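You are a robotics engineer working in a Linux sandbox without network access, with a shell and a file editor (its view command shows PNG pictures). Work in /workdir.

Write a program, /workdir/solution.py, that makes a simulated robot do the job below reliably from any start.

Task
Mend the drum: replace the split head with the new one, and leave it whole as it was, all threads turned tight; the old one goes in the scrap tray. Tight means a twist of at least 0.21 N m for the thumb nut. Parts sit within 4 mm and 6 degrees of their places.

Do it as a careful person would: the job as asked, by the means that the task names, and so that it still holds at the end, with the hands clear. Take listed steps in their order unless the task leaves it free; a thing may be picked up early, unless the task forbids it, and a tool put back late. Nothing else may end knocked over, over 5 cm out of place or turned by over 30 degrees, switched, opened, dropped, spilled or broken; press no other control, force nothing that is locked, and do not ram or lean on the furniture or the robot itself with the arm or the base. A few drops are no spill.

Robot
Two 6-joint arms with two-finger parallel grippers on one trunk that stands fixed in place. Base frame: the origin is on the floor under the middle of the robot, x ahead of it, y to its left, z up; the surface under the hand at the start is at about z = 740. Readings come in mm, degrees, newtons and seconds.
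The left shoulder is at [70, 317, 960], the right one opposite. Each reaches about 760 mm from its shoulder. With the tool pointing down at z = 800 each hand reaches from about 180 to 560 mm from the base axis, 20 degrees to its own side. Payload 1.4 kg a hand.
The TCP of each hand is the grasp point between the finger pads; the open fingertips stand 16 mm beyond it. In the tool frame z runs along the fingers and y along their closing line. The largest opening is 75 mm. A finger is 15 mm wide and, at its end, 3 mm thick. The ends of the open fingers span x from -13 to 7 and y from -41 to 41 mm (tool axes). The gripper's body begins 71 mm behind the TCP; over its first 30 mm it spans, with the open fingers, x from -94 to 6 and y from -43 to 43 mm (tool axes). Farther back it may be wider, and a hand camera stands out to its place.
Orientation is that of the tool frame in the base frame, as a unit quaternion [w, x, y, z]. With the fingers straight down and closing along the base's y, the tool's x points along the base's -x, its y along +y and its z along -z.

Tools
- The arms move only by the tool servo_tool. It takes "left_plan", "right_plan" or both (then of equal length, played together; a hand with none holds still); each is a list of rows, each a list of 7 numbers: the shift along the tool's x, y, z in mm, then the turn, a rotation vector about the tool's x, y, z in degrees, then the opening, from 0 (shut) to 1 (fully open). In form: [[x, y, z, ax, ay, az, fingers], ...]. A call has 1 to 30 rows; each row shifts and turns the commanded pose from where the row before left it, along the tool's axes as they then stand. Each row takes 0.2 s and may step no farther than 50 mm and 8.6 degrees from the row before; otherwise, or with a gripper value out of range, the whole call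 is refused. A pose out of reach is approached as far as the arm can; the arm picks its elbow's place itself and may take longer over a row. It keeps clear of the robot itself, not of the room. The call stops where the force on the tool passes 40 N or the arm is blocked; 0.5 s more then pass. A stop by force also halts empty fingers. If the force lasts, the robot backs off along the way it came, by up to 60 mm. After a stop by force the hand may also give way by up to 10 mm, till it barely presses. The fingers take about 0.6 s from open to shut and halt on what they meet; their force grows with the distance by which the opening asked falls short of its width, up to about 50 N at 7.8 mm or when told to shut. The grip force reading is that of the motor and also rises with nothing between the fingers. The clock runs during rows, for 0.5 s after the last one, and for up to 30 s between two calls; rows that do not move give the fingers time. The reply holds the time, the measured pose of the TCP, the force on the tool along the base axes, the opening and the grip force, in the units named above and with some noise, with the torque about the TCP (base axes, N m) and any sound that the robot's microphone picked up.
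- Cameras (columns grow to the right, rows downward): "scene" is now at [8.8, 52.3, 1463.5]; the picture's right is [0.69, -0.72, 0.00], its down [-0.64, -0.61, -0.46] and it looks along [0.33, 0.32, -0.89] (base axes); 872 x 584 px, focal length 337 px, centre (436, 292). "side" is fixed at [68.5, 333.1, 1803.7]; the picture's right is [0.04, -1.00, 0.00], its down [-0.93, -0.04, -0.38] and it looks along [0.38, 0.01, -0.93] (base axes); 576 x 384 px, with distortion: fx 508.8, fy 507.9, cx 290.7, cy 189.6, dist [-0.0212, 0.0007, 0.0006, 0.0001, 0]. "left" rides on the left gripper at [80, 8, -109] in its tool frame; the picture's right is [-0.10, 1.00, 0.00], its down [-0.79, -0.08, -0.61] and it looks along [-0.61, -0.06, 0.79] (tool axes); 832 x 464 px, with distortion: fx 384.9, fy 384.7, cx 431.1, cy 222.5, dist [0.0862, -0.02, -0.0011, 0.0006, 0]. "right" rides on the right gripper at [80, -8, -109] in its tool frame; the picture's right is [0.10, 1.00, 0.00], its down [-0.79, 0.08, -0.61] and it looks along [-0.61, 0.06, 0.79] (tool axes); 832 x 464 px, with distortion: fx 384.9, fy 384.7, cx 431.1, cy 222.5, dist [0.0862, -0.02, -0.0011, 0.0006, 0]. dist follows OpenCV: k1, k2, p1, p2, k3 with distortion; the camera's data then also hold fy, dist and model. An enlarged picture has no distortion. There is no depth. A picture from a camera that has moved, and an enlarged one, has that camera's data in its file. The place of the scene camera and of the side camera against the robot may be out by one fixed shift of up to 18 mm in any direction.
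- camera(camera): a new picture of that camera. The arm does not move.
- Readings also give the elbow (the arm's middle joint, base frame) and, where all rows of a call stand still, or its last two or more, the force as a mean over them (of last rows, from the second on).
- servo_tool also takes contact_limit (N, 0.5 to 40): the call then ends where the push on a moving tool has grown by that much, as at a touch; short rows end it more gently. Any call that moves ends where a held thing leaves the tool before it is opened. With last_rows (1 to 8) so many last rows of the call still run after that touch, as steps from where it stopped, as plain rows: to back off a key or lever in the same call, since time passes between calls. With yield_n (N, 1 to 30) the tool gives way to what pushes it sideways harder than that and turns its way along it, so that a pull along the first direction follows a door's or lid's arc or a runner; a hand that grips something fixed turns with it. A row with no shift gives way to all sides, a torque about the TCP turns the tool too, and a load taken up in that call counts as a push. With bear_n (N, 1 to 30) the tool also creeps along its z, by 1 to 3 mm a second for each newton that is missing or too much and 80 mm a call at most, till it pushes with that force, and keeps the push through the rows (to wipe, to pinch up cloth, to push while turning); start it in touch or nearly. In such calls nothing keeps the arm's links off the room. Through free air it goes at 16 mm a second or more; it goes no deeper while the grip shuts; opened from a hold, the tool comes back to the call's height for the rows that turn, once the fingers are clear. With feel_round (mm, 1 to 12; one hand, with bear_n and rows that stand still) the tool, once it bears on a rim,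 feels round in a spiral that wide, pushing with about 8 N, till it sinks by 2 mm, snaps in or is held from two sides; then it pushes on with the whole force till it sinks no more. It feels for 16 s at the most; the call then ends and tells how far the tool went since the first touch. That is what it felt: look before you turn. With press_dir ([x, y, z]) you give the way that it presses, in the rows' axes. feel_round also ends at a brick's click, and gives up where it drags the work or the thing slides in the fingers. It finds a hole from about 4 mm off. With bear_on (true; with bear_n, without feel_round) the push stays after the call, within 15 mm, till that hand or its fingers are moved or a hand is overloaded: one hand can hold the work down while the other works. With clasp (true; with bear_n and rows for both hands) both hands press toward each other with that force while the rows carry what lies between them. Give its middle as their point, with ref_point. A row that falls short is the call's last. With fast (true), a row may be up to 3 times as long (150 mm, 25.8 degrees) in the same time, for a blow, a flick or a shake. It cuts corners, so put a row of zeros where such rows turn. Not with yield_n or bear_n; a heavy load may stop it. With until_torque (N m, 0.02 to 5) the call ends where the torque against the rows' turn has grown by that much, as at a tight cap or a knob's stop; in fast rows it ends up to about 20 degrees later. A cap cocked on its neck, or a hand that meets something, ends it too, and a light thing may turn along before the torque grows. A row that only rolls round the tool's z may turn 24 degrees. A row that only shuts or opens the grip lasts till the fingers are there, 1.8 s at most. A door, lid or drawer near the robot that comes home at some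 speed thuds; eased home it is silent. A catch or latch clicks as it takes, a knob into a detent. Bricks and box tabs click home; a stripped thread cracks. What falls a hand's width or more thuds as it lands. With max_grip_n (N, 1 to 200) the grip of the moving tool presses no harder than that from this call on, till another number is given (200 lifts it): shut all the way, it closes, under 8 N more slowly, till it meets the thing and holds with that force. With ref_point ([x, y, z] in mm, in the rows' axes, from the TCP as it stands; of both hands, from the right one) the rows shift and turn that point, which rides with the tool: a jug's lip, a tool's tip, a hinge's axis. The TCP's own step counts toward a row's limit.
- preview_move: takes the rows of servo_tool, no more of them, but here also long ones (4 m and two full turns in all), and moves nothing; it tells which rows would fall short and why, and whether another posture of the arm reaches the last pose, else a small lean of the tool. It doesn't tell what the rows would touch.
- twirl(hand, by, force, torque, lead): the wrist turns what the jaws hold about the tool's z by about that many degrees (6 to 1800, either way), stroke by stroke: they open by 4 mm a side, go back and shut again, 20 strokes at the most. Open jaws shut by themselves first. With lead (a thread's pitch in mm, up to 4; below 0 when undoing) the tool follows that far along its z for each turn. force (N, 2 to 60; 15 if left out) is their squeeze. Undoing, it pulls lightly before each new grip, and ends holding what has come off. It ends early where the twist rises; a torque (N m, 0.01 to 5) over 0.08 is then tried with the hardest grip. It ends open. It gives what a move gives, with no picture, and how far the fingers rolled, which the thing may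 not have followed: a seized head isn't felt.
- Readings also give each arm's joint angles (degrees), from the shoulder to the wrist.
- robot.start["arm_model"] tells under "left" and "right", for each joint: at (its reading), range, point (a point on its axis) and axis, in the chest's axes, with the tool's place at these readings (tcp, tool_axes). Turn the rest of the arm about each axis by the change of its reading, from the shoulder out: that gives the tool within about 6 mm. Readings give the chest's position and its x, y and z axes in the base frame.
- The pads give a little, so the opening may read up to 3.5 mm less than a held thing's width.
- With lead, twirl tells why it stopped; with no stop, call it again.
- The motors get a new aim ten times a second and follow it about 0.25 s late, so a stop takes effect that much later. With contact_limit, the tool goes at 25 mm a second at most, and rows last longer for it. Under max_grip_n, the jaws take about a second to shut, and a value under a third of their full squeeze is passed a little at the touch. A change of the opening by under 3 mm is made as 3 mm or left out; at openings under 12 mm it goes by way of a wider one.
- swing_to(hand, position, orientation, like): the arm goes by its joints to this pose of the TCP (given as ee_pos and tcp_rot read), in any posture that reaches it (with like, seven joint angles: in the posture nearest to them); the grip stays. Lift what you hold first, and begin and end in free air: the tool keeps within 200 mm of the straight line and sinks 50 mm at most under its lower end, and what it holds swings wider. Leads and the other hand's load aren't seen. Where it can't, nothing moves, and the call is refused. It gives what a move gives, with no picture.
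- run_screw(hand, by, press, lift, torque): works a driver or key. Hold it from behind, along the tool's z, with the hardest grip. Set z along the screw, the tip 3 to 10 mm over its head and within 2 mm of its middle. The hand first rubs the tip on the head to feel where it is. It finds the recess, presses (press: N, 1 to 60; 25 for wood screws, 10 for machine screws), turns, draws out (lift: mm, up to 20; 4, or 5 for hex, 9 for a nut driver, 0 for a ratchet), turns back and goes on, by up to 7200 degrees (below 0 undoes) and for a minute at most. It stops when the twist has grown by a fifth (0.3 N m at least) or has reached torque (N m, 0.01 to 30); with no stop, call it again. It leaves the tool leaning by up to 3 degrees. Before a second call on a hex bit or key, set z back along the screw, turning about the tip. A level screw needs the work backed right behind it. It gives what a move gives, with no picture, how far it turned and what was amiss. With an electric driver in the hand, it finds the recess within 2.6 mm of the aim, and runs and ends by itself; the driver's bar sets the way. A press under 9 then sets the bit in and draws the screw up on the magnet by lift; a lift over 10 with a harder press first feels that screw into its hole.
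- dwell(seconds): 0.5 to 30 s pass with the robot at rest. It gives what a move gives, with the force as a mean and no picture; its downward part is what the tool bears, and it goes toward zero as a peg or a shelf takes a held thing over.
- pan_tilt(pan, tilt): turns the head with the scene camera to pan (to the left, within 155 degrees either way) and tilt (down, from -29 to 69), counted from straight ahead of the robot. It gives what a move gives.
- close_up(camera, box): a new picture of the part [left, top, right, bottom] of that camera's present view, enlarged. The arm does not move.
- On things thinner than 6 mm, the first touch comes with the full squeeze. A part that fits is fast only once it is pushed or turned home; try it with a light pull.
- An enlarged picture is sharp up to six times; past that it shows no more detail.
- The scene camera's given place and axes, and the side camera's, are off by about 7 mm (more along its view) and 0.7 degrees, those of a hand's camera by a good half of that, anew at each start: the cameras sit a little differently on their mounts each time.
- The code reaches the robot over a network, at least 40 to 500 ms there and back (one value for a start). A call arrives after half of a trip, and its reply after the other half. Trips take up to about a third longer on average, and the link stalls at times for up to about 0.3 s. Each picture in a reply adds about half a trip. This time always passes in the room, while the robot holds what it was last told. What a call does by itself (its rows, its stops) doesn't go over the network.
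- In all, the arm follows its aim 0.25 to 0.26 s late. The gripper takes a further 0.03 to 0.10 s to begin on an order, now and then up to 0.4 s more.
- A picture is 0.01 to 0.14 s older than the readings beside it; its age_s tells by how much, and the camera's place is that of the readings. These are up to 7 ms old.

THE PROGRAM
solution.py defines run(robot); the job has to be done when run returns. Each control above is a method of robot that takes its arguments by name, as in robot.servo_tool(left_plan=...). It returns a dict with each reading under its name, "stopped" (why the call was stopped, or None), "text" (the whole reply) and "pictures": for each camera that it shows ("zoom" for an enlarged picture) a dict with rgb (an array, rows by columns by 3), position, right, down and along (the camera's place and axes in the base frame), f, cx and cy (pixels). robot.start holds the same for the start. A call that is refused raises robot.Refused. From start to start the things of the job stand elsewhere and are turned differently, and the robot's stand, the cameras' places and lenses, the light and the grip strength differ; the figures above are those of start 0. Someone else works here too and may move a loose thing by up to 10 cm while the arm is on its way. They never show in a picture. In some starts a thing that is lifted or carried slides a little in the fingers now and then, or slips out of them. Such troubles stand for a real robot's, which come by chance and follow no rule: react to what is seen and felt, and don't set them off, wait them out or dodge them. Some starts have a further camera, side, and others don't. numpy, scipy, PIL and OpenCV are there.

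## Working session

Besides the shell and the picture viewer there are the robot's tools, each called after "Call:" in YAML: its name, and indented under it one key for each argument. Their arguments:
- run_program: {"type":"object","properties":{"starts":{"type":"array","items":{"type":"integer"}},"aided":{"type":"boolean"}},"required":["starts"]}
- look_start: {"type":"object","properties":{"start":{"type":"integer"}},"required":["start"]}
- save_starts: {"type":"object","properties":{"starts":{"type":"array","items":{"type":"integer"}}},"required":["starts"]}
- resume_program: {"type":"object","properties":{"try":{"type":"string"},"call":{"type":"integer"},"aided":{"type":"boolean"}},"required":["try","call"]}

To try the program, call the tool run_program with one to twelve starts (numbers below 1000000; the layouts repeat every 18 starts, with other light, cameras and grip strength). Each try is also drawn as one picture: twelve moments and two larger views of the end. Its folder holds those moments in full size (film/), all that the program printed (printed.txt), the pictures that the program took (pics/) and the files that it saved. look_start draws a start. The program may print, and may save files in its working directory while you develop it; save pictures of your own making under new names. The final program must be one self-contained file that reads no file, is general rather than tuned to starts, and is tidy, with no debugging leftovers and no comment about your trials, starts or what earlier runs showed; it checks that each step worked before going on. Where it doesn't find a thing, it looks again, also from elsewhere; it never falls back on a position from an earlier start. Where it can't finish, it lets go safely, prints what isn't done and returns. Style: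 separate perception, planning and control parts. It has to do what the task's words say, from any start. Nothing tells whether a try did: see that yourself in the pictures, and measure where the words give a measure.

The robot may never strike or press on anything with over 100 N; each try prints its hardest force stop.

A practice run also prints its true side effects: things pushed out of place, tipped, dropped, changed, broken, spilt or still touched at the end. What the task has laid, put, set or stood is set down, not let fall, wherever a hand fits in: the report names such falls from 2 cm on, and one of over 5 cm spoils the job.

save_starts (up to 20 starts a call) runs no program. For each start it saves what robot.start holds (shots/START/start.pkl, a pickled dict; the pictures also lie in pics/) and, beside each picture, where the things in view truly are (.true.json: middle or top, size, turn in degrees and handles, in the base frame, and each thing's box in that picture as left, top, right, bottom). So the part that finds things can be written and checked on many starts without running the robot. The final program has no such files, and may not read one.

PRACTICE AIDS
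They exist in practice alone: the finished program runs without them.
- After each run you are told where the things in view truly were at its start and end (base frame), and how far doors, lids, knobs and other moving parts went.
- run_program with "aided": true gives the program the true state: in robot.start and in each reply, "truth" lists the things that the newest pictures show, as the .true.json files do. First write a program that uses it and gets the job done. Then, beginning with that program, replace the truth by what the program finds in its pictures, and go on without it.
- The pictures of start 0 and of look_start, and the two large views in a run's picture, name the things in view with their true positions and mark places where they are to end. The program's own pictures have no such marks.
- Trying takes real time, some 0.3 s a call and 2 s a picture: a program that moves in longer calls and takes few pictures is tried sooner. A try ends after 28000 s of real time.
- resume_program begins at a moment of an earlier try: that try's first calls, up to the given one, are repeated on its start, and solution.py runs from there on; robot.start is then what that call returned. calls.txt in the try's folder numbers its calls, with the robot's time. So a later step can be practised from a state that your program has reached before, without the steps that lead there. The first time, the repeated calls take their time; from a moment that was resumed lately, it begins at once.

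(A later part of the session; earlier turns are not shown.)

```bash
cd /workdir && sed -n 1,68p src/45_plans.py; cat src/60_eyes.py src/65_crew.py
```

```text
# ======================================================================================
# Planning: grips, strokes and parking places
# ======================================================================================

PINCH = np.array([-1.0, 0.0, 10.0])     # where the pads take a small thing, in the tool's frame
TIPS = np.array([0.5, 0.0, 16.0])       # the middle between the fingertips
KNOB_GRIP, BARREL_GRIP = 32.7, 8.0      # heights of the pinch over a nut's foot
NUT_CLEAR, NUT_WIDE = 42.0, 55.0        # openings at which the fingers pass round a knob on its rod, and on the table
ASIDE = (0, -25, 25, -50, 50, -80, 80)  # turns of a hand away from its arm's own line, the handiest first


def nut_grip(foot, azimuth, lean):
    return shift(*(foot + KNOB_GRIP * UP)) @ tool_turn(azimuth, lean) @ shift(*-PINCH)


def held_lean(load_pose):
    """The lean of the hand at which a nut that it holds is upright."""
    return np.degrees(np.arctan2(-load_pose[0, 2], -load_pose[2, 2]))


def carrying(load_pose, place, azimuth, lying=False):
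    """The tool pose that has a held nut standing, or lying along the azimuth, at a place."""
    lean = held_lean(load_pose)
    R = tool_turn(azimuth, lean - 90 * np.sign(lean) * lying)
    if not lying:
        R = turn(*np.degrees(np.cross((R @ load_pose)[:3, 2], UP))) @ R
    nut = R @ load_pose
    return shift(*(place - np.r_[middle_of(NUT, nut)[:2], apply(nut, NUT.rim)[:, 2].min()])) @ R


class Pinch:
    """How a loose nut is taken: by which arm, at what azimuth and lean of the hand, and how far from its foot."""

    def __init__(self, side, azimuth, lean, height=KNOB_GRIP):
        self.side, self.azimuth, self.lean, self.height = side, azimuth, lean, height

    def pose(self, nut):
        square = wrap(heading(nut[:, 2]) - self.azimuth, 180) * (abs(nut[2, 2]) < 0.95)
        return shift(*apply(nut, self.height * UP)) @ tool_turn(self.azimuth + square, self.lean) @ shift(*-PINCH)

    def held(self, T):
        """A nut's pose in the tool's frame once the fingers have centred it and turned it square to them."""
        return shift(*(apply(T, self.height * UP) * [1, 0, 1])) @ inv(tool_turn(0, held_lean(T))) @ shift(z=-self.height)


class Strokes:
    """How a nut is turned: by which arm, at what lean of the hand, and between which azimuths."""

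    def __init__(self, side, lean, lo, hi):
        self.side, self.lean, self.lo, self.hi = side, lean, lo, hi
        self.middle, self.span = (lo + hi) / 2, hi - lo


def plan_strokes(world, reaches, i):
    """The longest stroke on the nut of one rod, with a hand as upright as can be; None if there is none."""
    options = []
    for reach, lean in itertools.product(reaches, (0, 8, 16, 24, 30, 36, -10)):
        azimuths = heading(world.rod(i) - reach.kin.base) + np.arange(-105, 106, 5.0)
        ok = np.ones(len(azimuths), bool)
        for height, slack in ((NUT_SEAT, 0), (NUT_SEAT, 12), (NUT_SEAT + 24, 0)):
            foot = world.rod(i, height) + slack * direction(azimuths.mean())
            q = reach.joints(np.array([nut_grip(foot, a, lean) for a in azimuths]))
            ok &= reach.room(q, NUT_CLEAR, [f"rod {i}", f"knob {i}"], margin=5) > 1.5
        ends = np.flatnonzero(np.diff(np.r_[0, ok, 0])).reshape(-1, 2)
        options += [Strokes(reach.side, lean, azimuths[a], azimuths[b - 1]) for a, b in ends if b - a > 8]
    return max(options, key=lambda s: s.span - 1.5 * abs(s.lean), default=None)


# ======================================================================================
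# Perception in action: the cameras keep the world up to date
# ======================================================================================

class Eyes:
    """Takes pictures with the scene camera or a hand's camera, the viewer, and measures things in them."""

    DOUBTS = ((0.4, 0.2, 0.2), (6, 5, 0.27), (40, 15, 0.3))     # a thing's move in mm and degrees; support needed
    LOOSE = np.array([1.5, 1.5, 0.3, 0.2, 0.2, 0.7])            # play of the head and the hoop on the shell
    SLIP = {NUT: ((3, 0.8, 3, 2.5, 4, 0.1), PINCH), HOOP: ((3, 0.5, 2, 2, 3, 1.5), PINCH),
            HEAD: ((3, 1.5, 3, 4, 0.1, 2), TIPS)}               # how a held part may shift, and about which point

    def __init__(self, world, scene, arms):
        self.world, self.estimator, self.scene, self.arms = world, world.estimator, scene, arms

    def view(self, viewer, centre=None, radius=0.0):
        """A picture without the robot's own parts, enlarged round a ball if one is given."""
        box = None
        if centre is not None:
            if viewer is self.scene:
                viewer.face(centre)
            box = viewer.lens.box_round(apply(inv(self.estimator.camera(viewer)), centre), radius)
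        pic = viewer.picture(box)
        for arm in self.arms if viewer is self.scene else ():
            centres, radii = arm.reach.bulk(arm.q)
            pic.block_balls(apply(inv(self.estimator.camera(viewer)), centres), radii)
        return pic

    def view_of(self, viewer, name, margin=25.0):
        shape = SHAPES[name]
        if viewer is not self.scene:
            return self.view(viewer)
        return self.view(viewer, middle_of(shape, self.world.pose(name)), shape.radius + margin)

    def _in_the_way(self, viewer, name):
        """(shape, pose in the camera's frame) of what may hide a thing."""
        back, world = inv(self.estimator.camera(viewer)), self.world
        others = [(SHAPES[arm.load], back @ arm.tool @ arm.load_pose) for arm in self.arms if arm.load not in (None, name)]
        return others + [(drum_shape(world.fitted), back @ world.place("drum"))] * (name != "drum")

    def _hide_other_knobs(self, viewer, pic, name):
        world, back = self.world, inv(self.estimator.camera(viewer))
        knobs = [apply(back @ world.pose(other), (NUT_HEIGHT - 7) * UP) for other in NUTS
                 if other != name and (other in world.fitted or other in world.standing)]
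        pic.block_balls(knobs, np.full(len(knobs), KNOB_RADIUS + 4))

    def _measure(self, viewer, pic, name, shape, noise, doubts):
        """Fit a level thing, allowing for ever larger moves until it is found well, and take the result in."""
        estimator, level = self.estimator, self.world.pose(name)[2, 3] - TABLE
        others, before = self._in_the_way(viewer, name), estimator.P
        best, after = None, before
        for mm, degrees, least in doubts:
            estimator.P = before.copy()
            estimator.doubt(name, mm, degrees)
            fit = locate(pic, shape, *estimator.expect(viewer, name, level, noise), others)
            seen(self, viewer, name, pic, shape, fit, others, mm, level, noise)  #DBG
            if fit.holds(least) and (best is None or fit.merit > 1.15 * best.merit):
                best, after = fit, estimator.P
            if best and best.support > 0.36:
                break
        estimator.P = after
        if best:
            estimator.observe(viewer, name, level, noise, best)
        return best is not None

    def _measure_toppled(self, viewer, pic, name):
        shape, T, camera = SHAPES[name], self.world.pose(name), self.estimator.camera(viewer)
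        middle = shift(*middle_of(shape, T))
        centred, others = Group([(shape, inv(middle) @ T)]), self._in_the_way(viewer, name)
        fit = locate(pic, centred, inv(camera) @ middle, np.diag(np.square([6, 6, 3 + shape.radius / 20, 5, 5, 7])), others)
        T = camera @ fit.T @ inv(middle) @ T
        fallen(name, pic, fit, T, camera, others)  #DBG
        return self._accept(name, fit, T, shape.likely)

    def _accept(self, name, fit, T, least):
        good = fit.holds(least) and fit.count > (50 if name in NUTS else 140) and self.world.vacant(name, middle_of(SHAPES[name], T))
        if good:
            self.world.lay(name, T)
        return good

    def _measure_drum(self, viewer, pic, doubts):
        """First as a whole, then by its rods and nuts alone. A drum that has moved untouched has a new home."""
        world, before = self.world, self.world.astray()
        if not self._measure(viewer, pic, "drum", drum_shape(world.fitted), viewer.NOISE + self.LOOSE, doubts):
            return False
        self._measure(viewer, pic, "drum", drum_shape(world.fitted, muted=(HEAD, HOOP)), viewer.NOISE, ((0, 0, 0.3),))
        if not world.touched and flat_distance(before[:3, 3], world.astray()[:3, 3]) > 20:
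            self.estimator.mark("home", "drum")
        world.touched = False
        return True

    def look(self, viewer, name, pic=None, doubts=DOUBTS):
        """Measure where a thing stands; returns whether it was seen. A part that may topple must fit well."""
        pic = pic or self.view_of(viewer, name)
        if name == "drum":
            return self._measure_drum(viewer, pic, doubts)
        if name in NUTS:
            self._hide_other_knobs(viewer, pic, name)
        if self.world.toppled(name):
            return self._measure_toppled(viewer, pic, name)
        if name in AS_FOUND:
            doubts = [(mm, degrees, SHAPES[name].likely) for mm, degrees, _ in doubts[:2]]
        return self._measure(viewer, pic, name, SHAPES[name], viewer.NOISE, doubts)

    def search(self, viewer, name, near, radius):
        """Find a part that may lie in any way within a radius of a point; returns whether it was seen."""
        shape, world = SHAPES[name], self.world
        for radius in (radius, 25):
            pic = self.view(viewer, near, max(radius + shape.radius + 15, 75 * (viewer is not self.scene)))
            self._hide_other_knobs(viewer, pic, name)
            camera, others = self.estimator.camera(viewer), self._in_the_way(viewer, name)
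            search = FallenSearch(pic, camera, shape, world.ground, lambda middle: world.vacant(name, middle), others)
            fit, T = search.best(near, radius)
            fallen(name, pic, fit, T, camera, others)  #DBG
            if not fit.holds(0.2):
                break
            near = middle_of(shape, T)
        return self._accept(name, fit, T, shape.sure)

    def confirm(self, arm, name):
        """Measure a thing that the hand has come to; it must still be about where it was."""
        before = inv(arm.tool) @ self.world.pose(name)
        if not self.look(arm, name):
            if name in AS_FOUND:
                self.world.lose(name, self.world.pose(name))
            raise Mishap(f"the {name} is not seen where it was")
        if flat_distance((arm.tool @ before)[:3, 3], self.world.pose(name)[:3, 3]) > 20:
            raise Mishap(f"the {name} has moved")

    def check_load(self, arm, pic=None):
        """Measure how the held part sits between the fingers; it must still be there."""
        shape, (sigma, pivot) = SHAPES[arm.load], self.SLIP[SHAPES[arm.load]]
        if not arm.gripping:
            raise Mishap(f"the {arm.load} is not between the fingers")
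        if pic is None:
            pic = self.view(arm, middle_of(NUT, arm.tool @ arm.load_pose), 52) if shape is NUT else self.view(arm)
        centred = Group([(shape, shift(*-pivot) @ arm.load_pose)])
        fit = locate_held(pic, centred, inv(arm.mount) @ shift(*pivot), sigma)
        held(self, arm, pic, centred, fit, pivot)  #DBG
        if fit.holds(0.33):
            arm.hold(arm.load, arm.mount @ fit.T @ shift(*-pivot) @ arm.load_pose)

    def sight(self, arm):
        """Measure the held part against the drum in one picture from the scene camera; returns whether it could."""
        pic = self.view(self.scene, self.world.place("drum", 75)[:3, 3], 135)
        self.look(self.scene, "drum", pic, self.DOUBTS[:2])
        camera = self.estimator.camera(self.scene)
        guess, others = inv(camera) @ arm.tool @ arm.load_pose, self._in_the_way(self.scene, arm.load)
        fit = locate_held(pic, SHAPES[arm.load], guess, (4, 4, 2, 2, 2, 2), others)
        sighted(self, arm, pic, guess, fit, others)  #DBG
        if fit.holds(0.3):
            arm.hold(arm.load, inv(arm.tool) @ camera @ fit.T)
        return fit.holds(0.3)

    def rod_tip(self, arm, i):
        """Where the tip of a rod is, from a picture that also shows the nut which the hand holds over it."""
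        tip = self.world.rod(i, ROD_TOP)
        pic = self.view(arm, tip + 28 * UP, 42)
        self.check_load(arm, pic)
        guess, others = inv(arm.camera) @ shift(*tip), [(NUT, inv(arm.mount) @ arm.load_pose)]
        fit = locate(pic, ROD_TIP, guess, np.diag(np.square([2, 2, 0.3, 1.5, 1.5, 0.1])), others)
        note('   tip', Logged.count, 'sup %.2f n %d' % (fit.support, fit.count), (arm.camera @ fit.T)[:3, 3] - tip)  #DBG
        overlay('t', pic, ROD_TIP, fit.T, others)  #DBG
        return (arm.camera @ fit.T)[:3, 3] if fit.holds(0.5) else tip

    def fitted_pose(self, viewer, name):
        """The pose in the drum's frame of a part that should sit on the drum; None if it is not seen there."""
        world = self.world
        pic = self.view_of(viewer, "drum")
        self.look(viewer, "drum", pic)
        drum = inv(self.estimator.camera(viewer)) @ world.place("drum")
        others = [(drum_shape({other: T for other, T in world.fitted.items() if other != name}), drum)]
        fit = locate_held(pic, SHAPES[name], drum @ world.fitted.get(name, SEATS[name]), (5, 5, 4, 3, 3, 1.5), others)
        note(' fitted', name, Logged.count, 'sup %.2f n %d' % (fit.support, fit.count), untwist(inv(drum @ SEATS[name]) @ fit.T))  #DBG
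        overlay('f', pic, SHAPES[name], fit.T, others)  #DBG
        return inv(drum) @ fit.T if fit.holds(0.3) else None


# ======================================================================================
# Control: both arms together
# ======================================================================================

class Crew:
    """Both arms and the cameras. One arm works at a time while the other is parked at its side."""

    def __init__(self, robot):
        self.robot, self.world = robot, World()
        self.arms = {side: Arm(robot, side, self.world) for side in ("left", "right")}
        self.scene = SceneCamera(robot)
        self.eyes = Eyes(self.world, self.scene, list(self.arms.values()))
        self.arm, self.calibrated = None, set()

    @property
    def load(self):
        return self.arm and self.arm.load

    @property
    def reaches(self):
        """Of both arms, as they are with empty hands."""
        return [arm.reach.holding() for arm in self.arms.values()]

    @property
    def eye(self):
        """Where the scene camera is when it faces the drum."""
        return apply(turn(z=heading(self.world.place("drum")[:3, 3]) - self.scene.first[0]), self.scene.lens.pose[:3, 3])

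    def park(self, arm):
        goal = PARKED * [1 if arm.name == "left" else -1, 1, 1, 1, 1, 1]
        if np.abs(arm.aim - goal).max() > 3:
            if "drum" not in self.world.estimator.slots:
                arm.travel(np.r_[arm.aim[0], goal[1:]], rest=0)
            arm.travel(goal, rest=0)
        points = np.array([arm.kin.base, *arm.kin.frames(arm.q)[0], arm.tool[:3, 3]])
        balls = np.vstack([np.linspace(a, b, 4) for a, b in zip(points[1:3], points[2:4])] + [points[[0, 4, 5]]])
        for other in self.arms.values():
            if other is not arm:
                other.reach.other_arm = np.column_stack([balls, np.full(len(balls), 65)])

    def take_arm(self, side):
        """Make one arm the working one."""
        self.park(self.arms["right" if side == "left" else "left"])
        self.arm = self.arms[side]
        if side not in self.calibrated:
            self.calibrate(self.arm)
        return self.arm

    def overview(self, pan, tilt):
        """A picture of the table from above; pan counts from the way in which the head first looked."""
        self.scene.turn_to(self.scene.first[0] + pan, tilt)
        pic = self.scene.picture()
        box = glare_box(pic)
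        return self.scene.picture(box) if box else pic

    def overviews(self):
        """Pictures of the table from one place after another, with the arms out of the way."""
        for arm in self.arms.values():
            self.park(arm)
        yield self.overview(0, 60)
        if "side" in self.robot.start["pictures"]:
            yield head_picture(self.robot.camera(camera="side")["pictures"]["side"])
        for pan, tilt in ((25, 52), (-25, 52), (55, 45), (-55, 45)):
            yield self.overview(pan, tilt)

    def survey(self):
        """Find the drum, the new head, the tray, the leaflet and the table's top."""
        world = self.world
        for pic in self.overviews():
            drum = find_drum(pic, pic.pose)
            if drum is None:
                continue
            colours = Colours(pic, pic.pose, drum)
            head, tray = find_new_head(pic, pic.pose, colours, drum), find_tray(pic, pic.pose, colours)
            if head is not None and tray is not None:
                break
        else:
            raise Mishap("the drum, the new head and the tray are not all seen")
        round_things = [(drum, 118, 105), (head, 100, 47)]
        table, leaflet = map_table(pic, pic.pose, colours, round_things)
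        bounds = table_outline(table)
        for pan in (35, -35):
            pic = self.overview(pan, 58)
            table |= bounds & map_table(pic, pic.pose, Colours(pic, pic.pose, drum), round_things)[0]
        world.table, world.leaflet, world.surveyed = distance_from(~table), distance_from(leaflet), drum[:3, 3]
        world.estimator.put("drum", drum, (20, 20, 2))
        world.estimator.put("tray", tray, (20, 20, 2))
        world.stand("new head", levelled(head, TABLE + NEW_HEAD_LEVEL), (20, 20, 2))
        for mark in ("survey", "home"):
            world.estimator.mark(mark, "drum")
        for name in ("new head", "tray", "drum"):
            self.eyes.look(self.scene, name)

    def calibrate(self, arm):
        """Learn where the camera sits against the fingers, and the arm's errors from views round the drum."""
        views, fingers_seen = 0, False
        for turned, lean, distance in ((0, 10, 320), (50, 20, 260), (90, 0, 260), (0, 40, 250), (-50, 20, 260), (-90, 0, 260)):
            q = plan_view(arm.reach, arm.mount, self.world.place("drum", 80)[:3, 3], turned, distance, lean)
            if q is None:
                continue
            arm.travel(q, Arm.FULL_WIDTH)
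            if not fingers_seen:
                fit = locate(arm.picture(masked=False), Fingers(arm.width), inv(arm.given_mounts[0]),
                             np.diag(np.square([4, 4, 4, 0.3, 0.3, 0.3])))
                note('fingers', fit.support, untwist(inv(arm.given_mounts[0]) @ inv(fit.T)))  #DBG
                fingers_seen = fit.holds(0.5)
                arm.mount = inv(fit.T) if fingers_seen else arm.mount
            views += fingers_seen and self.eyes.look(arm, "drum")
        if views < 3:
            raise Mishap(f"the {arm.name} hand's camera does not find the drum")
        self.calibrated.add(arm.name)
        note('errors', self.world.estimator.x[self.world.estimator.slots[arm.name]][:18], 'drum', self.world.place("drum")[:2, 3])  #DBG

    def viewers(self, point, distance=320.0, lean=10.0):
        """Yields the scene camera and then, if the hands are empty, their cameras looking at a point from several sides."""
        if not self.load:
            self.park(self.arm)
        yield self.scene
        for side in sorted(self.calibrated, key=lambda side: side != self.arm.name) if not self.load else ():
            for turned in (0, 60, -60):
                q = plan_view(self.arms[side].reach, self.arms[side].mount, point, turned, distance, lean)
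                if q is not None:
                    self.take_arm(side).travel(q, Arm.FULL_WIDTH)
                    yield self.arm

    def find(self, name):
        """Look for a level thing near its last place and then widely, from one place after another."""
        return any(self.eyes.look(viewer, name, self.eyes.view_of(viewer, name, margin))
                   for viewer in self.viewers(self.world.place(name, 40)[:3, 3])
                   for margin in ((25, 130) if viewer is self.scene else (25,)))

    def fitted_pose(self, name):
        """The pose in the drum's frame of a part on the drum, seen with the hands clear; None if it is not there."""
        for viewer in itertools.islice(self.viewers(self.world.place("drum", 80)[:3, 3], 300, 30), 2):
            T = self.eyes.fitted_pose(viewer, name)
            if T is not None:
                return T
        return None

    def find_lost(self, name):
        """Find a part that is not where it was: back on the drum, or lying somewhere round its last place."""
        world, last = self.world, middle_of(SHAPES[name], self.world.lost[name])
        T = self.fitted_pose(name) if flat_distance(last, (world.place("drum") @ SEATS[name])[:3, 3]) < 45 else None
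        if T is not None and near_seat(name, T):
            world.fitted[name] = shift(z=THREAD * (name in NUTS)) @ SEATS[name]
        else:
            near = np.r_[last[:2], TABLE + world.ground(last) + 15]
            if not any(self.eyes.search(viewer, name, near, radius) for viewer in self.viewers(near)
                       for radius in ((130, 400) if viewer is self.scene else (160,))):
                raise Unfinished(f"the {name} is not found any more")
        del world.lost[name]
        if world.toppled(name) and name not in NUTS:
            near = middle_of(SHAPES[name], world.pose(name))
            any(viewer is not self.scene and self.eyes.search(viewer, name, near, 40) for viewer in self.viewers(near))

    def recover(self):
        """Back away from whatever went wrong and look at everything again."""
        arm, world = self.arm, self.world
        world.touch()
        arm.relax()
        if arm.load and not arm.gripping:
            world.lose(arm.load, arm.tool @ arm.load_pose)
            arm.unload()
        arm.back_off()
        self.find("drum")
        if self.load:
            return
        for name in ("tray", *world.standing):
            if name in AS_FOUND:
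                self.eyes.look(self.scene, name)
            elif not isinstance(SHAPES[name], Block) and not world.toppled(name):
                self.find(name)
        for name in set(NUTS) & set(world.fitted):
            if world.fitted[name][2, 3] > NUT_SEAT + THREAD - 1 and self.fitted_pose(name) is None:
                world.lose(name, world.pose(name))
        for name in list(world.lost):
            self.find_lost(name)

    def put_aside(self):
        """Set whatever the working hand holds down on a free part of the table."""
        arm, shape = self.arm, SHAPES[self.load]
        rim = apply(arm.tool @ arm.load_pose, shape.rim)
        low = np.r_[rim[:, :2].mean(0), rim[:, 2].min()]

        def grips(place):
            return [upright(*place, yaw) @ shift(*-low) @ arm.tool for yaw in range(0, 360, 20)]
        for _, T in itertools.islice(spots(arm.reach, free_places(self.world, shape.radius, 50, low), grips, 50), 1):
            arm.travel(arm.joints(shift(z=25) @ T))
            arm.lower(T)
            arm.relax()
            self.world.lay(arm.load, arm.tool @ arm.load_pose)
            arm.unload()
```

```bash
cd /workdir && cat src/70_nuts.py src/75_hoop.py
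```

```text
# ======================================================================================
# The job: thumb nuts
# ======================================================================================

KNOB_FIRM = 24.0        # opening asked of fingers that hold a knob


class NutWork:
    """Turns the thumb nut of one rod in strokes about its own axis."""

    HOVER = 13.0        # rise of the hand at which the fingers pass over the knob
    SNUG = 0.25         # N m at which a nut is taken to have met its seat

    def __init__(self, crew, i):
        self.world, self.eyes, self.i, self.name = crew.world, crew.eyes, i, NUTS[i]
        self.arm = crew.take_arm(needed(plan_strokes(self.world, crew.reaches, i), f"the {self.name} is out of reach").side)
        self.strokes = needed(plan_strokes(self.world, [self.arm.reach], i), f"the {self.name} is out of reach")
        self.azimuth, self.leads = self.strokes.middle, {}
        note('NUT', i, self.strokes.side, self.strokes.lean, round(self.strokes.lo), round(self.strokes.hi), 't', self.arm.reply['t'])  #DBG

    @property
    def undone(self):
        """Turns by which the nut stands over its seat."""
        return self.world.fitted[self.name][2, 3] - NUT_SEAT

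    def grip_pose(self, azimuth, rise=0.0):
        return nut_grip(self.world.rod(self.i, NUT_SEAT + self.undone + rise), azimuth, self.strokes.lean)

    def arc(self, azimuth, step, offset=np.zeros(3), rise=0.0, drift=np.zeros(3)):
        """Read joint values that carry the hand round the nut, and by a drift, and then rest."""
        shares = np.r_[gentle_shares(int(abs(azimuth - self.azimuth) / step) + 2), 1]
        poses = [shift(*(s * drift)) @ self.grip_pose(self.azimuth + s * (azimuth - self.azimuth), rise) @ shift(*offset)
                 for s in shares]
        return list(self.arm.joints(np.array(poses)))

    def approach(self, first, last):
        """Come over the nut and look at it from both ends of a stroke that will run from first to last."""
        self.arm.travel(self.arm.joints(self.grip_pose(last, self.HOVER + 10)), NUT_CLEAR)
        self.azimuth = last
        self.eyes.confirm(self.arm, "drum")
        self.swing((first + last) / 2)
        self.regrip(first)

    def swing(self, azimuth):
        """Open, go round over the knob, and look."""
        lift = self.arm.line(self.grip_pose(self.azimuth, self.HOVER))
        self.arm.play(lift + lift[-1:] + self.arc(azimuth, 24, rise=self.HOVER), NUT_CLEAR, fast=True)
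        self.azimuth = azimuth
        if not self.eyes.look(self.arm, "drum"):
            raise Mishap("the drum is not seen under the hand")

    def regrip(self, azimuth):
        """Bring the open fingers round the knob where the next stroke begins."""
        self.swing(azimuth)
        self.leads[azimuth] = self.arm.settle(self.grip_pose(azimuth), 7, self.leads.get(azimuth, np.zeros(3)))

    def homing(self, degrees):
        """A drift of the hand that draws a drum which has crept back toward its place."""
        astray = self.world.rod(self.i, drum="home") - self.world.rod(self.i)
        distance = np.linalg.norm(astray) + 1e-9
        return astray / distance * np.clip(0.5 * (distance - 5), 0, 9) * min(abs(degrees) / 90, 1)

    def stroke(self, azimuth, step=24.0, press=0.0, **options):
        """Close on the knob and turn it to an azimuth; returns whether a torque that was asked for ended that."""
        arm, start, asked = self.arm, self.arm.tool, azimuth - self.azimuth
        offset = np.clip(arm.miss(self.grip_pose(self.azimuth)), -3, 3) * [1, 0, 1]
        path = self.arc(azimuth, step, offset, drift=self.homing(asked) + (asked / 360 - press) * UP)
        try:
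            twisted = arm.play(path, KNOB_FIRM, fast=step > 8.5, **options)
        finally:
            turned = asked / 2 + wrap(heading(arm.tool[:, 1]) - heading(start[:, 1]) - asked / 2)
            self.azimuth += turned
            self.world.fitted[self.name] = rod_pose(self.i, NUT_SEAT + max(self.undone + turned / 360, 0))
            self.world.touch()
        note('   stroke %.1f -> %.2f' % (turned, self.undone), twisted or '', 'homing', self.homing(asked)[:2], 'end miss', arm.miss(self.grip_pose(self.azimuth) @ shift(*offset)), 'w', arm.width, 'Mz', arm.torque[2], 'F', arm.force)  #DBG
        if arm.width < KNOB_FIRM + 2:
            raise Mishap(f"the {self.name} is not between the fingers")
        return twisted

    def drum_yaw(self):
        """How far the drum stands turned from its place; it is looked at again if it has been touched."""
        if self.world.touched and not any(self.eyes.look(viewer, "drum") for viewer in (self.eyes.scene, self.arm)):
            raise Mishap("the drum is not seen")
        return heading(self.world.astray()[:, 0])

    # --- off

    def loosen(self):
        """Undo the first bit slowly, and see that the drum does not turn along."""
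        before = self.drum_yaw()
        self.stroke(self.azimuth + 25, step=4)
        along = self.drum_yaw() - before
        if along > 10:
            self.stroke(self.azimuth - along, step=4)
            raise Mishap(f"the drum turns along with the {self.name}")

    def take_off(self):
        arm, strokes = self.arm, self.strokes
        self.approach(strokes.lo, strokes.hi)
        if self.undone < 0.1:
            self.loosen()
        while self.undone < THREAD + 3:
            if self.azimuth > strokes.hi - 20:
                self.regrip(strokes.lo)
            self.stroke(min(strokes.hi, self.azimuth + max(360 * (THREAD + 0.35 - self.undone), 60)))
            if self.undone > THREAD + 0.3 and self.lift_off():
                return
        raise Mishap(f"the {self.name} does not come off")

    def lift_off(self):
        """Draw an undone nut off its rod; returns False if it still holds."""
        arm, world, counted = self.arm, self.world, self.world.fitted[self.name]
        world.fitted[self.name] = rod_pose(self.i, NUT_SEAT + THREAD)
        self.regrip(self.strokes.middle - 15)
        self.stroke(self.strokes.middle + 15, step=8)
        start = arm.tool
        arm.glide(shift(z=11) @ start, step=3)
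        note('   lift', arm.tool[:3, 3] - start[:3, 3], arm.force)  #DBG
        if arm.tool[2, 3] - start[2, 3] < 5:
            arm.glide(start, step=3)
            world.fitted[self.name] = counted
            return False
        arm.hold(self.name, inv(start) @ world.place("drum") @ world.fitted[self.name])
        world.remove(self.name)
        arm.glide(shift(z=30) @ start, step=8, free=True)
        self.eyes.check_load(arm)
        self.eyes.look(arm, "drum")
        return True

    # --- on

    def run_down(self):
        """Spin the nut down to a little above its seat."""
        strokes = self.strokes
        self.approach(strokes.hi, strokes.lo)
        while self.undone > 1.05:
            if self.azimuth < strokes.lo + 20:
                self.regrip(strokes.hi)
            goal = max(strokes.lo, self.azimuth - 360 * (self.undone - 0.95))
            press = 2.5 if self.undone > THREAD - 1 else 1.0
            if self.stroke(goal, press=press, until_torque=self.SNUG) and self.draw_up():
                break
        self.swing(self.azimuth)

    def draw_up(self):
        """Turn a nut that has met its seat on in small steps, until it turns no more or the drum begins to turn
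        with it; returns False if the twist was not that of the seat."""
        before, twists = self.drum_yaw(), []
        for _ in range(8):
            if self.azimuth < self.strokes.lo + 8:
                self.regrip(self.strokes.hi)
            self.stroke(self.azimuth - 6, step=4)
            twists.append(self.arm.torque[2])
            note('   twist', twists[-1], tr(self))  #DBG
            if max(twists[-2:]) < 0.15 and len(twists) > 1:
                return False
            if twists[-1] > 0.45 or (twists[-1] > 0.15 and self.drum_yaw() < before - 1.5):
                break
        if max(twists) < self.SNUG:
            return False
        self.world.fitted[self.name] = SEATS[self.name]
        return True

    def tighten(self):
        strokes = self.strokes
        self.approach(strokes.hi, strokes.lo)
        for _ in range(int(360 * (THREAD + 2) / 50)):
            if self.azimuth < strokes.lo + 20:
                self.regrip(strokes.hi)
            before = self.drum_yaw()
            twisted = self.stroke(max(strokes.lo, self.azimuth - 55), step=6, press=1.0, until_torque=self.SNUG)
            if (twisted or self.drum_yaw() < before - 6) and self.draw_up():
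                self.swing(self.azimuth)
                return
        raise Mishap(f"the {self.name} does not get tight")


class NutCarry:
    """Carries the thumb nut of one rod to the table and back."""

    def __init__(self, crew, i, keep_out=()):
        self.crew, self.world, self.eyes = crew, crew.world, crew.eyes
        self.i, self.name, self.keep_out = i, NUTS[i], keep_out

    def pick_up(self, pinch):
        arm, world = self.crew.take_arm(needed(pinch, f"the {self.name} is out of reach").side), self.world
        note('PICK', self.name, pinch.side, round(pinch.azimuth), pinch.lean, pinch.height, 'tilt %.0f' % tilt_of(world.pose(self.name)))  #DBG
        arm.travel(arm.joints(shift(z=30) @ pinch.pose(world.pose(self.name))), NUT_WIDE)
        tilt = tilt_of(world.pose(self.name))
        self.eyes.confirm(arm, self.name)
        nut = world.pose(self.name)
        if abs(tilt_of(nut) - tilt) > 20:
            raise Mishap(f"the {self.name} lies otherwise than it seemed")
        arm.settle(pinch.pose(nut), 8, free=True)
        arm.grip(33)
        arm.hold(self.name, pinch.held(inv(arm.tool) @ nut))
        world.remove(self.name)
        arm.glide(shift(z=35) @ arm.tool, step=10, opening=KNOB_FIRM if pinch.height > KNOB_FOOT else 0, free=True)
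        self.eyes.check_load(arm)

    def set_down(self):
        arm, world = self.crew.arm, self.world
        place, azimuth, lying = needed(plan_nut_spot(world, arm.reach, arm.load_pose, world.rod(self.i), self.keep_out),
                                       f"there is no place for the {self.name}")
        note('  spot', place, round(azimuth), lying, 'lean %.0f' % held_lean(arm.load_pose))  #DBG
        arm.travel(arm.joints(carrying(arm.load_pose, place + 20 * UP, azimuth, lying)))
        self.eyes.check_load(arm)
        if not arm.lower(carrying(arm.load_pose, place, azimuth, lying)):
            raise Mishap(f"the {self.name} did not meet the table")
        arm.relax()
        world.lay(self.name, rested(NUT, arm.tool @ arm.load_pose, TABLE))
        arm.unload()
        arm.grip(33)
        arm.glide(shift(z=30) @ arm.tool, step=10, opening=NUT_WIDE)
        self.eyes.confirm(arm, self.name)

    def stand(self):
        """Leave the nut standing on the table; one that has fallen takes more than one move."""
        for _ in range(4):
            if self.world.stands_on(self.name, 0):
                return
            if not self.crew.load:
                self.pick_up(plan_righting(self.world, self.crew.reaches, self.name))
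            self.set_down()
        raise Mishap(f"the {self.name} does not stand")

    def fetch(self):
        """Bring the nut to its rod; it is set down and taken anew until it sits well enough in the fingers."""
        crew, world = self.crew, self.world
        for _ in range(5):
            if not crew.load:
                pinch = None if world.toppled(self.name) else plan_fetch(world, crew.reaches, self.i)
                self.pick_up(pinch or plan_righting(world, crew.reaches, self.name))
            azimuth = plan_slip(world, crew.arm.reach, self.i, crew.arm.load_pose)
            if azimuth is not None:
                return self.slip_on(azimuth)
            self.set_down()
        raise Mishap(f"the {self.name} cannot be brought to its rod")

    def slip_on(self, azimuth):
        """Lower the held nut over its rod and leave it there."""
        arm, world, lead = self.crew.arm, self.world, np.zeros(3)
        arm.travel(arm.joints(carrying(arm.load_pose, world.rod(self.i, ROD_TOP + 28), azimuth)))
        self.eyes.confirm(arm, "drum")
        for attempt in range(8):
            arm.glide(carrying(arm.load_pose, world.rod(self.i, ROD_TOP + 26) + lead, azimuth), step=6)
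            self.eyes.look(arm, "drum")
            tip = self.eyes.rod_tip(arm, self.i)

            def miss():
                return apply(arm.tool, arm.load_pose[:3, 3]) - tip
            for _ in range(3):
                T = carrying(arm.load_pose, tip + lead, azimuth)
                arm.glide(shift(z=-5) @ T, step=4)
                landing = miss()
                if landing[2] > -2.5:
                    arm.wind(shift(z=-5) @ T, 0, 1.5 + 0.2 * attempt, 2)
                arm.glide(shift(z=-12) @ T, step=4)
                world.touch()
                note('INSERT', attempt, lead, 'landing', landing, 'miss', miss(), 'F', arm.force)  #DBG
                if miss()[2] < -4.5:
                    break
                lead = lead - landing * [0.7, 0.7, 0]
                arm.glide(shift(z=12) @ T, step=6)
            self.eyes.check_load(arm)
            if miss()[2] < -4.5 and np.hypot(*miss()[:2]) < 5:
                arm.relax()
                arm.unload()
                world.fitted[self.name] = rod_pose(self.i, NUT_SEAT + THREAD)
                arm.glide(shift(z=25) @ arm.tool, step=8, opening=NUT_CLEAR)
                return
        raise Mishap(f"the {self.name} does not go over its rod")


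# ======================================================================================
# The job: the hoop
# ======================================================================================

class HoopWork:
    """Carries the hoop by a pinch on its wall."""

    def __init__(self, crew, side):
        self.crew, self.world, self.eyes = crew, crew.world, crew.eyes
        self.arm = crew.take_arm(side)

    def take(self, grip):
        """Pinch the hoop however it lies, and lift it clear of the rods."""
        arm, world = self.arm, self.world
        name = "drum" if "hoop" in world.fitted else "hoop"
        arm.travel(arm.joints(world.pose("hoop") @ shift(z=35) @ grip), HOOP_CLEAR)
        self.eyes.confirm(arm, name)
        hoop = world.pose("hoop")
        arm.settle(hoop @ grip, 6, free=True)
        arm.hold("hoop", shift(y=arm.miss(hoop @ grip)[1]) @ inv(arm.tool) @ hoop)
        world.remove("hoop")
        rise = 38
        if flat_distance(hoop[:3, 3], world.place("drum")[:3, 3]) < 2 * ROD_CIRCLE:
            rise = max(rise, TABLE + ROD_TOP + 20 - apply(hoop, HOOP.rim)[:, 2].min())
            world.touch()
        arm.glide(shift(z=rise) @ arm.tool, step=4, opening=0, free=True)
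        self.eyes.check_load(arm)

    def let_go(self):
        self.arm.relax()
        self.arm.unload()
        self.arm.glide(shift(z=40) @ self.arm.tool, step=10, opening=HOOP_CLEAR)

    def set_down(self, spot):
        arm = self.arm
        arm.travel(arm.joints(shift(z=25) @ spot @ inv(arm.load_pose)))
        self.eyes.check_load(arm)
        if not arm.lower(spot @ inv(arm.load_pose)):
            raise Mishap("the hoop did not meet the table")
        self.world.stand("hoop", levelled(arm.tool @ arm.load_pose, TABLE))
        self.let_go()
        self.eyes.confirm(arm, "hoop")

    def measure(self, quarter):
        """The held hoop's pose in the drum's frame, and where each of its holes is against the foot of its rod."""
        arm = self.arm
        if arm.width < 1 or not self.eyes.sight(arm):
            self.eyes.check_load(arm)
            self.eyes.look(arm, "drum")
        off = inv(self.world.place("drum") @ quarter) @ arm.tool @ arm.load_pose
        return off, np.array([(off @ rod_pose(i) - rod_pose(i))[:3, 3] for i in range(4)])

    def put_on(self, quarter):
        """Thread the four ears over the rods."""
        arm, world, lead = self.arm, self.world, np.eye(4)

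        def goal(height):
            return world.place("drum", height) @ quarter @ lead @ inv(arm.load_pose)

        self.eyes.look(self.eyes.scene, "drum")
        arm.travel(arm.joints(goal(ROD_TOP + 25)))
        self.eyes.check_load(arm)
        for attempt in range(12):
            self.measure(quarter)
            arm.glide(goal(ROD_TOP + 8), step=3)
            off, holes = self.measure(quarter)
            note('HOVER', attempt, holes.ravel())  #DBG
            if np.linalg.norm(holes[:, :2], axis=1).max() < 1.6 + 0.15 * attempt:
                arm.glide(goal(ROD_TOP - 3), step=2)
                arm.wind(goal(ROD_TOP - 3), ROD_TOP - HOOP_SEAT + 1, 1.5 + 0.1 * attempt, 2)
                world.touch()
                holes = self.measure(quarter)[1]
                note('DOWN', attempt, holes.ravel(), arm.force)  #DBG
                if holes[:, 2].max() < ROD_TOP - 8 and holes[:, 2].mean() < HOOP_SEAT + 5:
                    world.fitted["hoop"] = SEATS["hoop"]
                    self.let_go()
                    return
            lead = lead @ upright(-0.6 * off[0, 3], -0.6 * off[1, 3], 0, -0.6 * heading(off[:, 0]))
            arm.glide(goal(ROD_TOP + 25), step=6)
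        raise Mishap("the hoop does not go over the rods")
```

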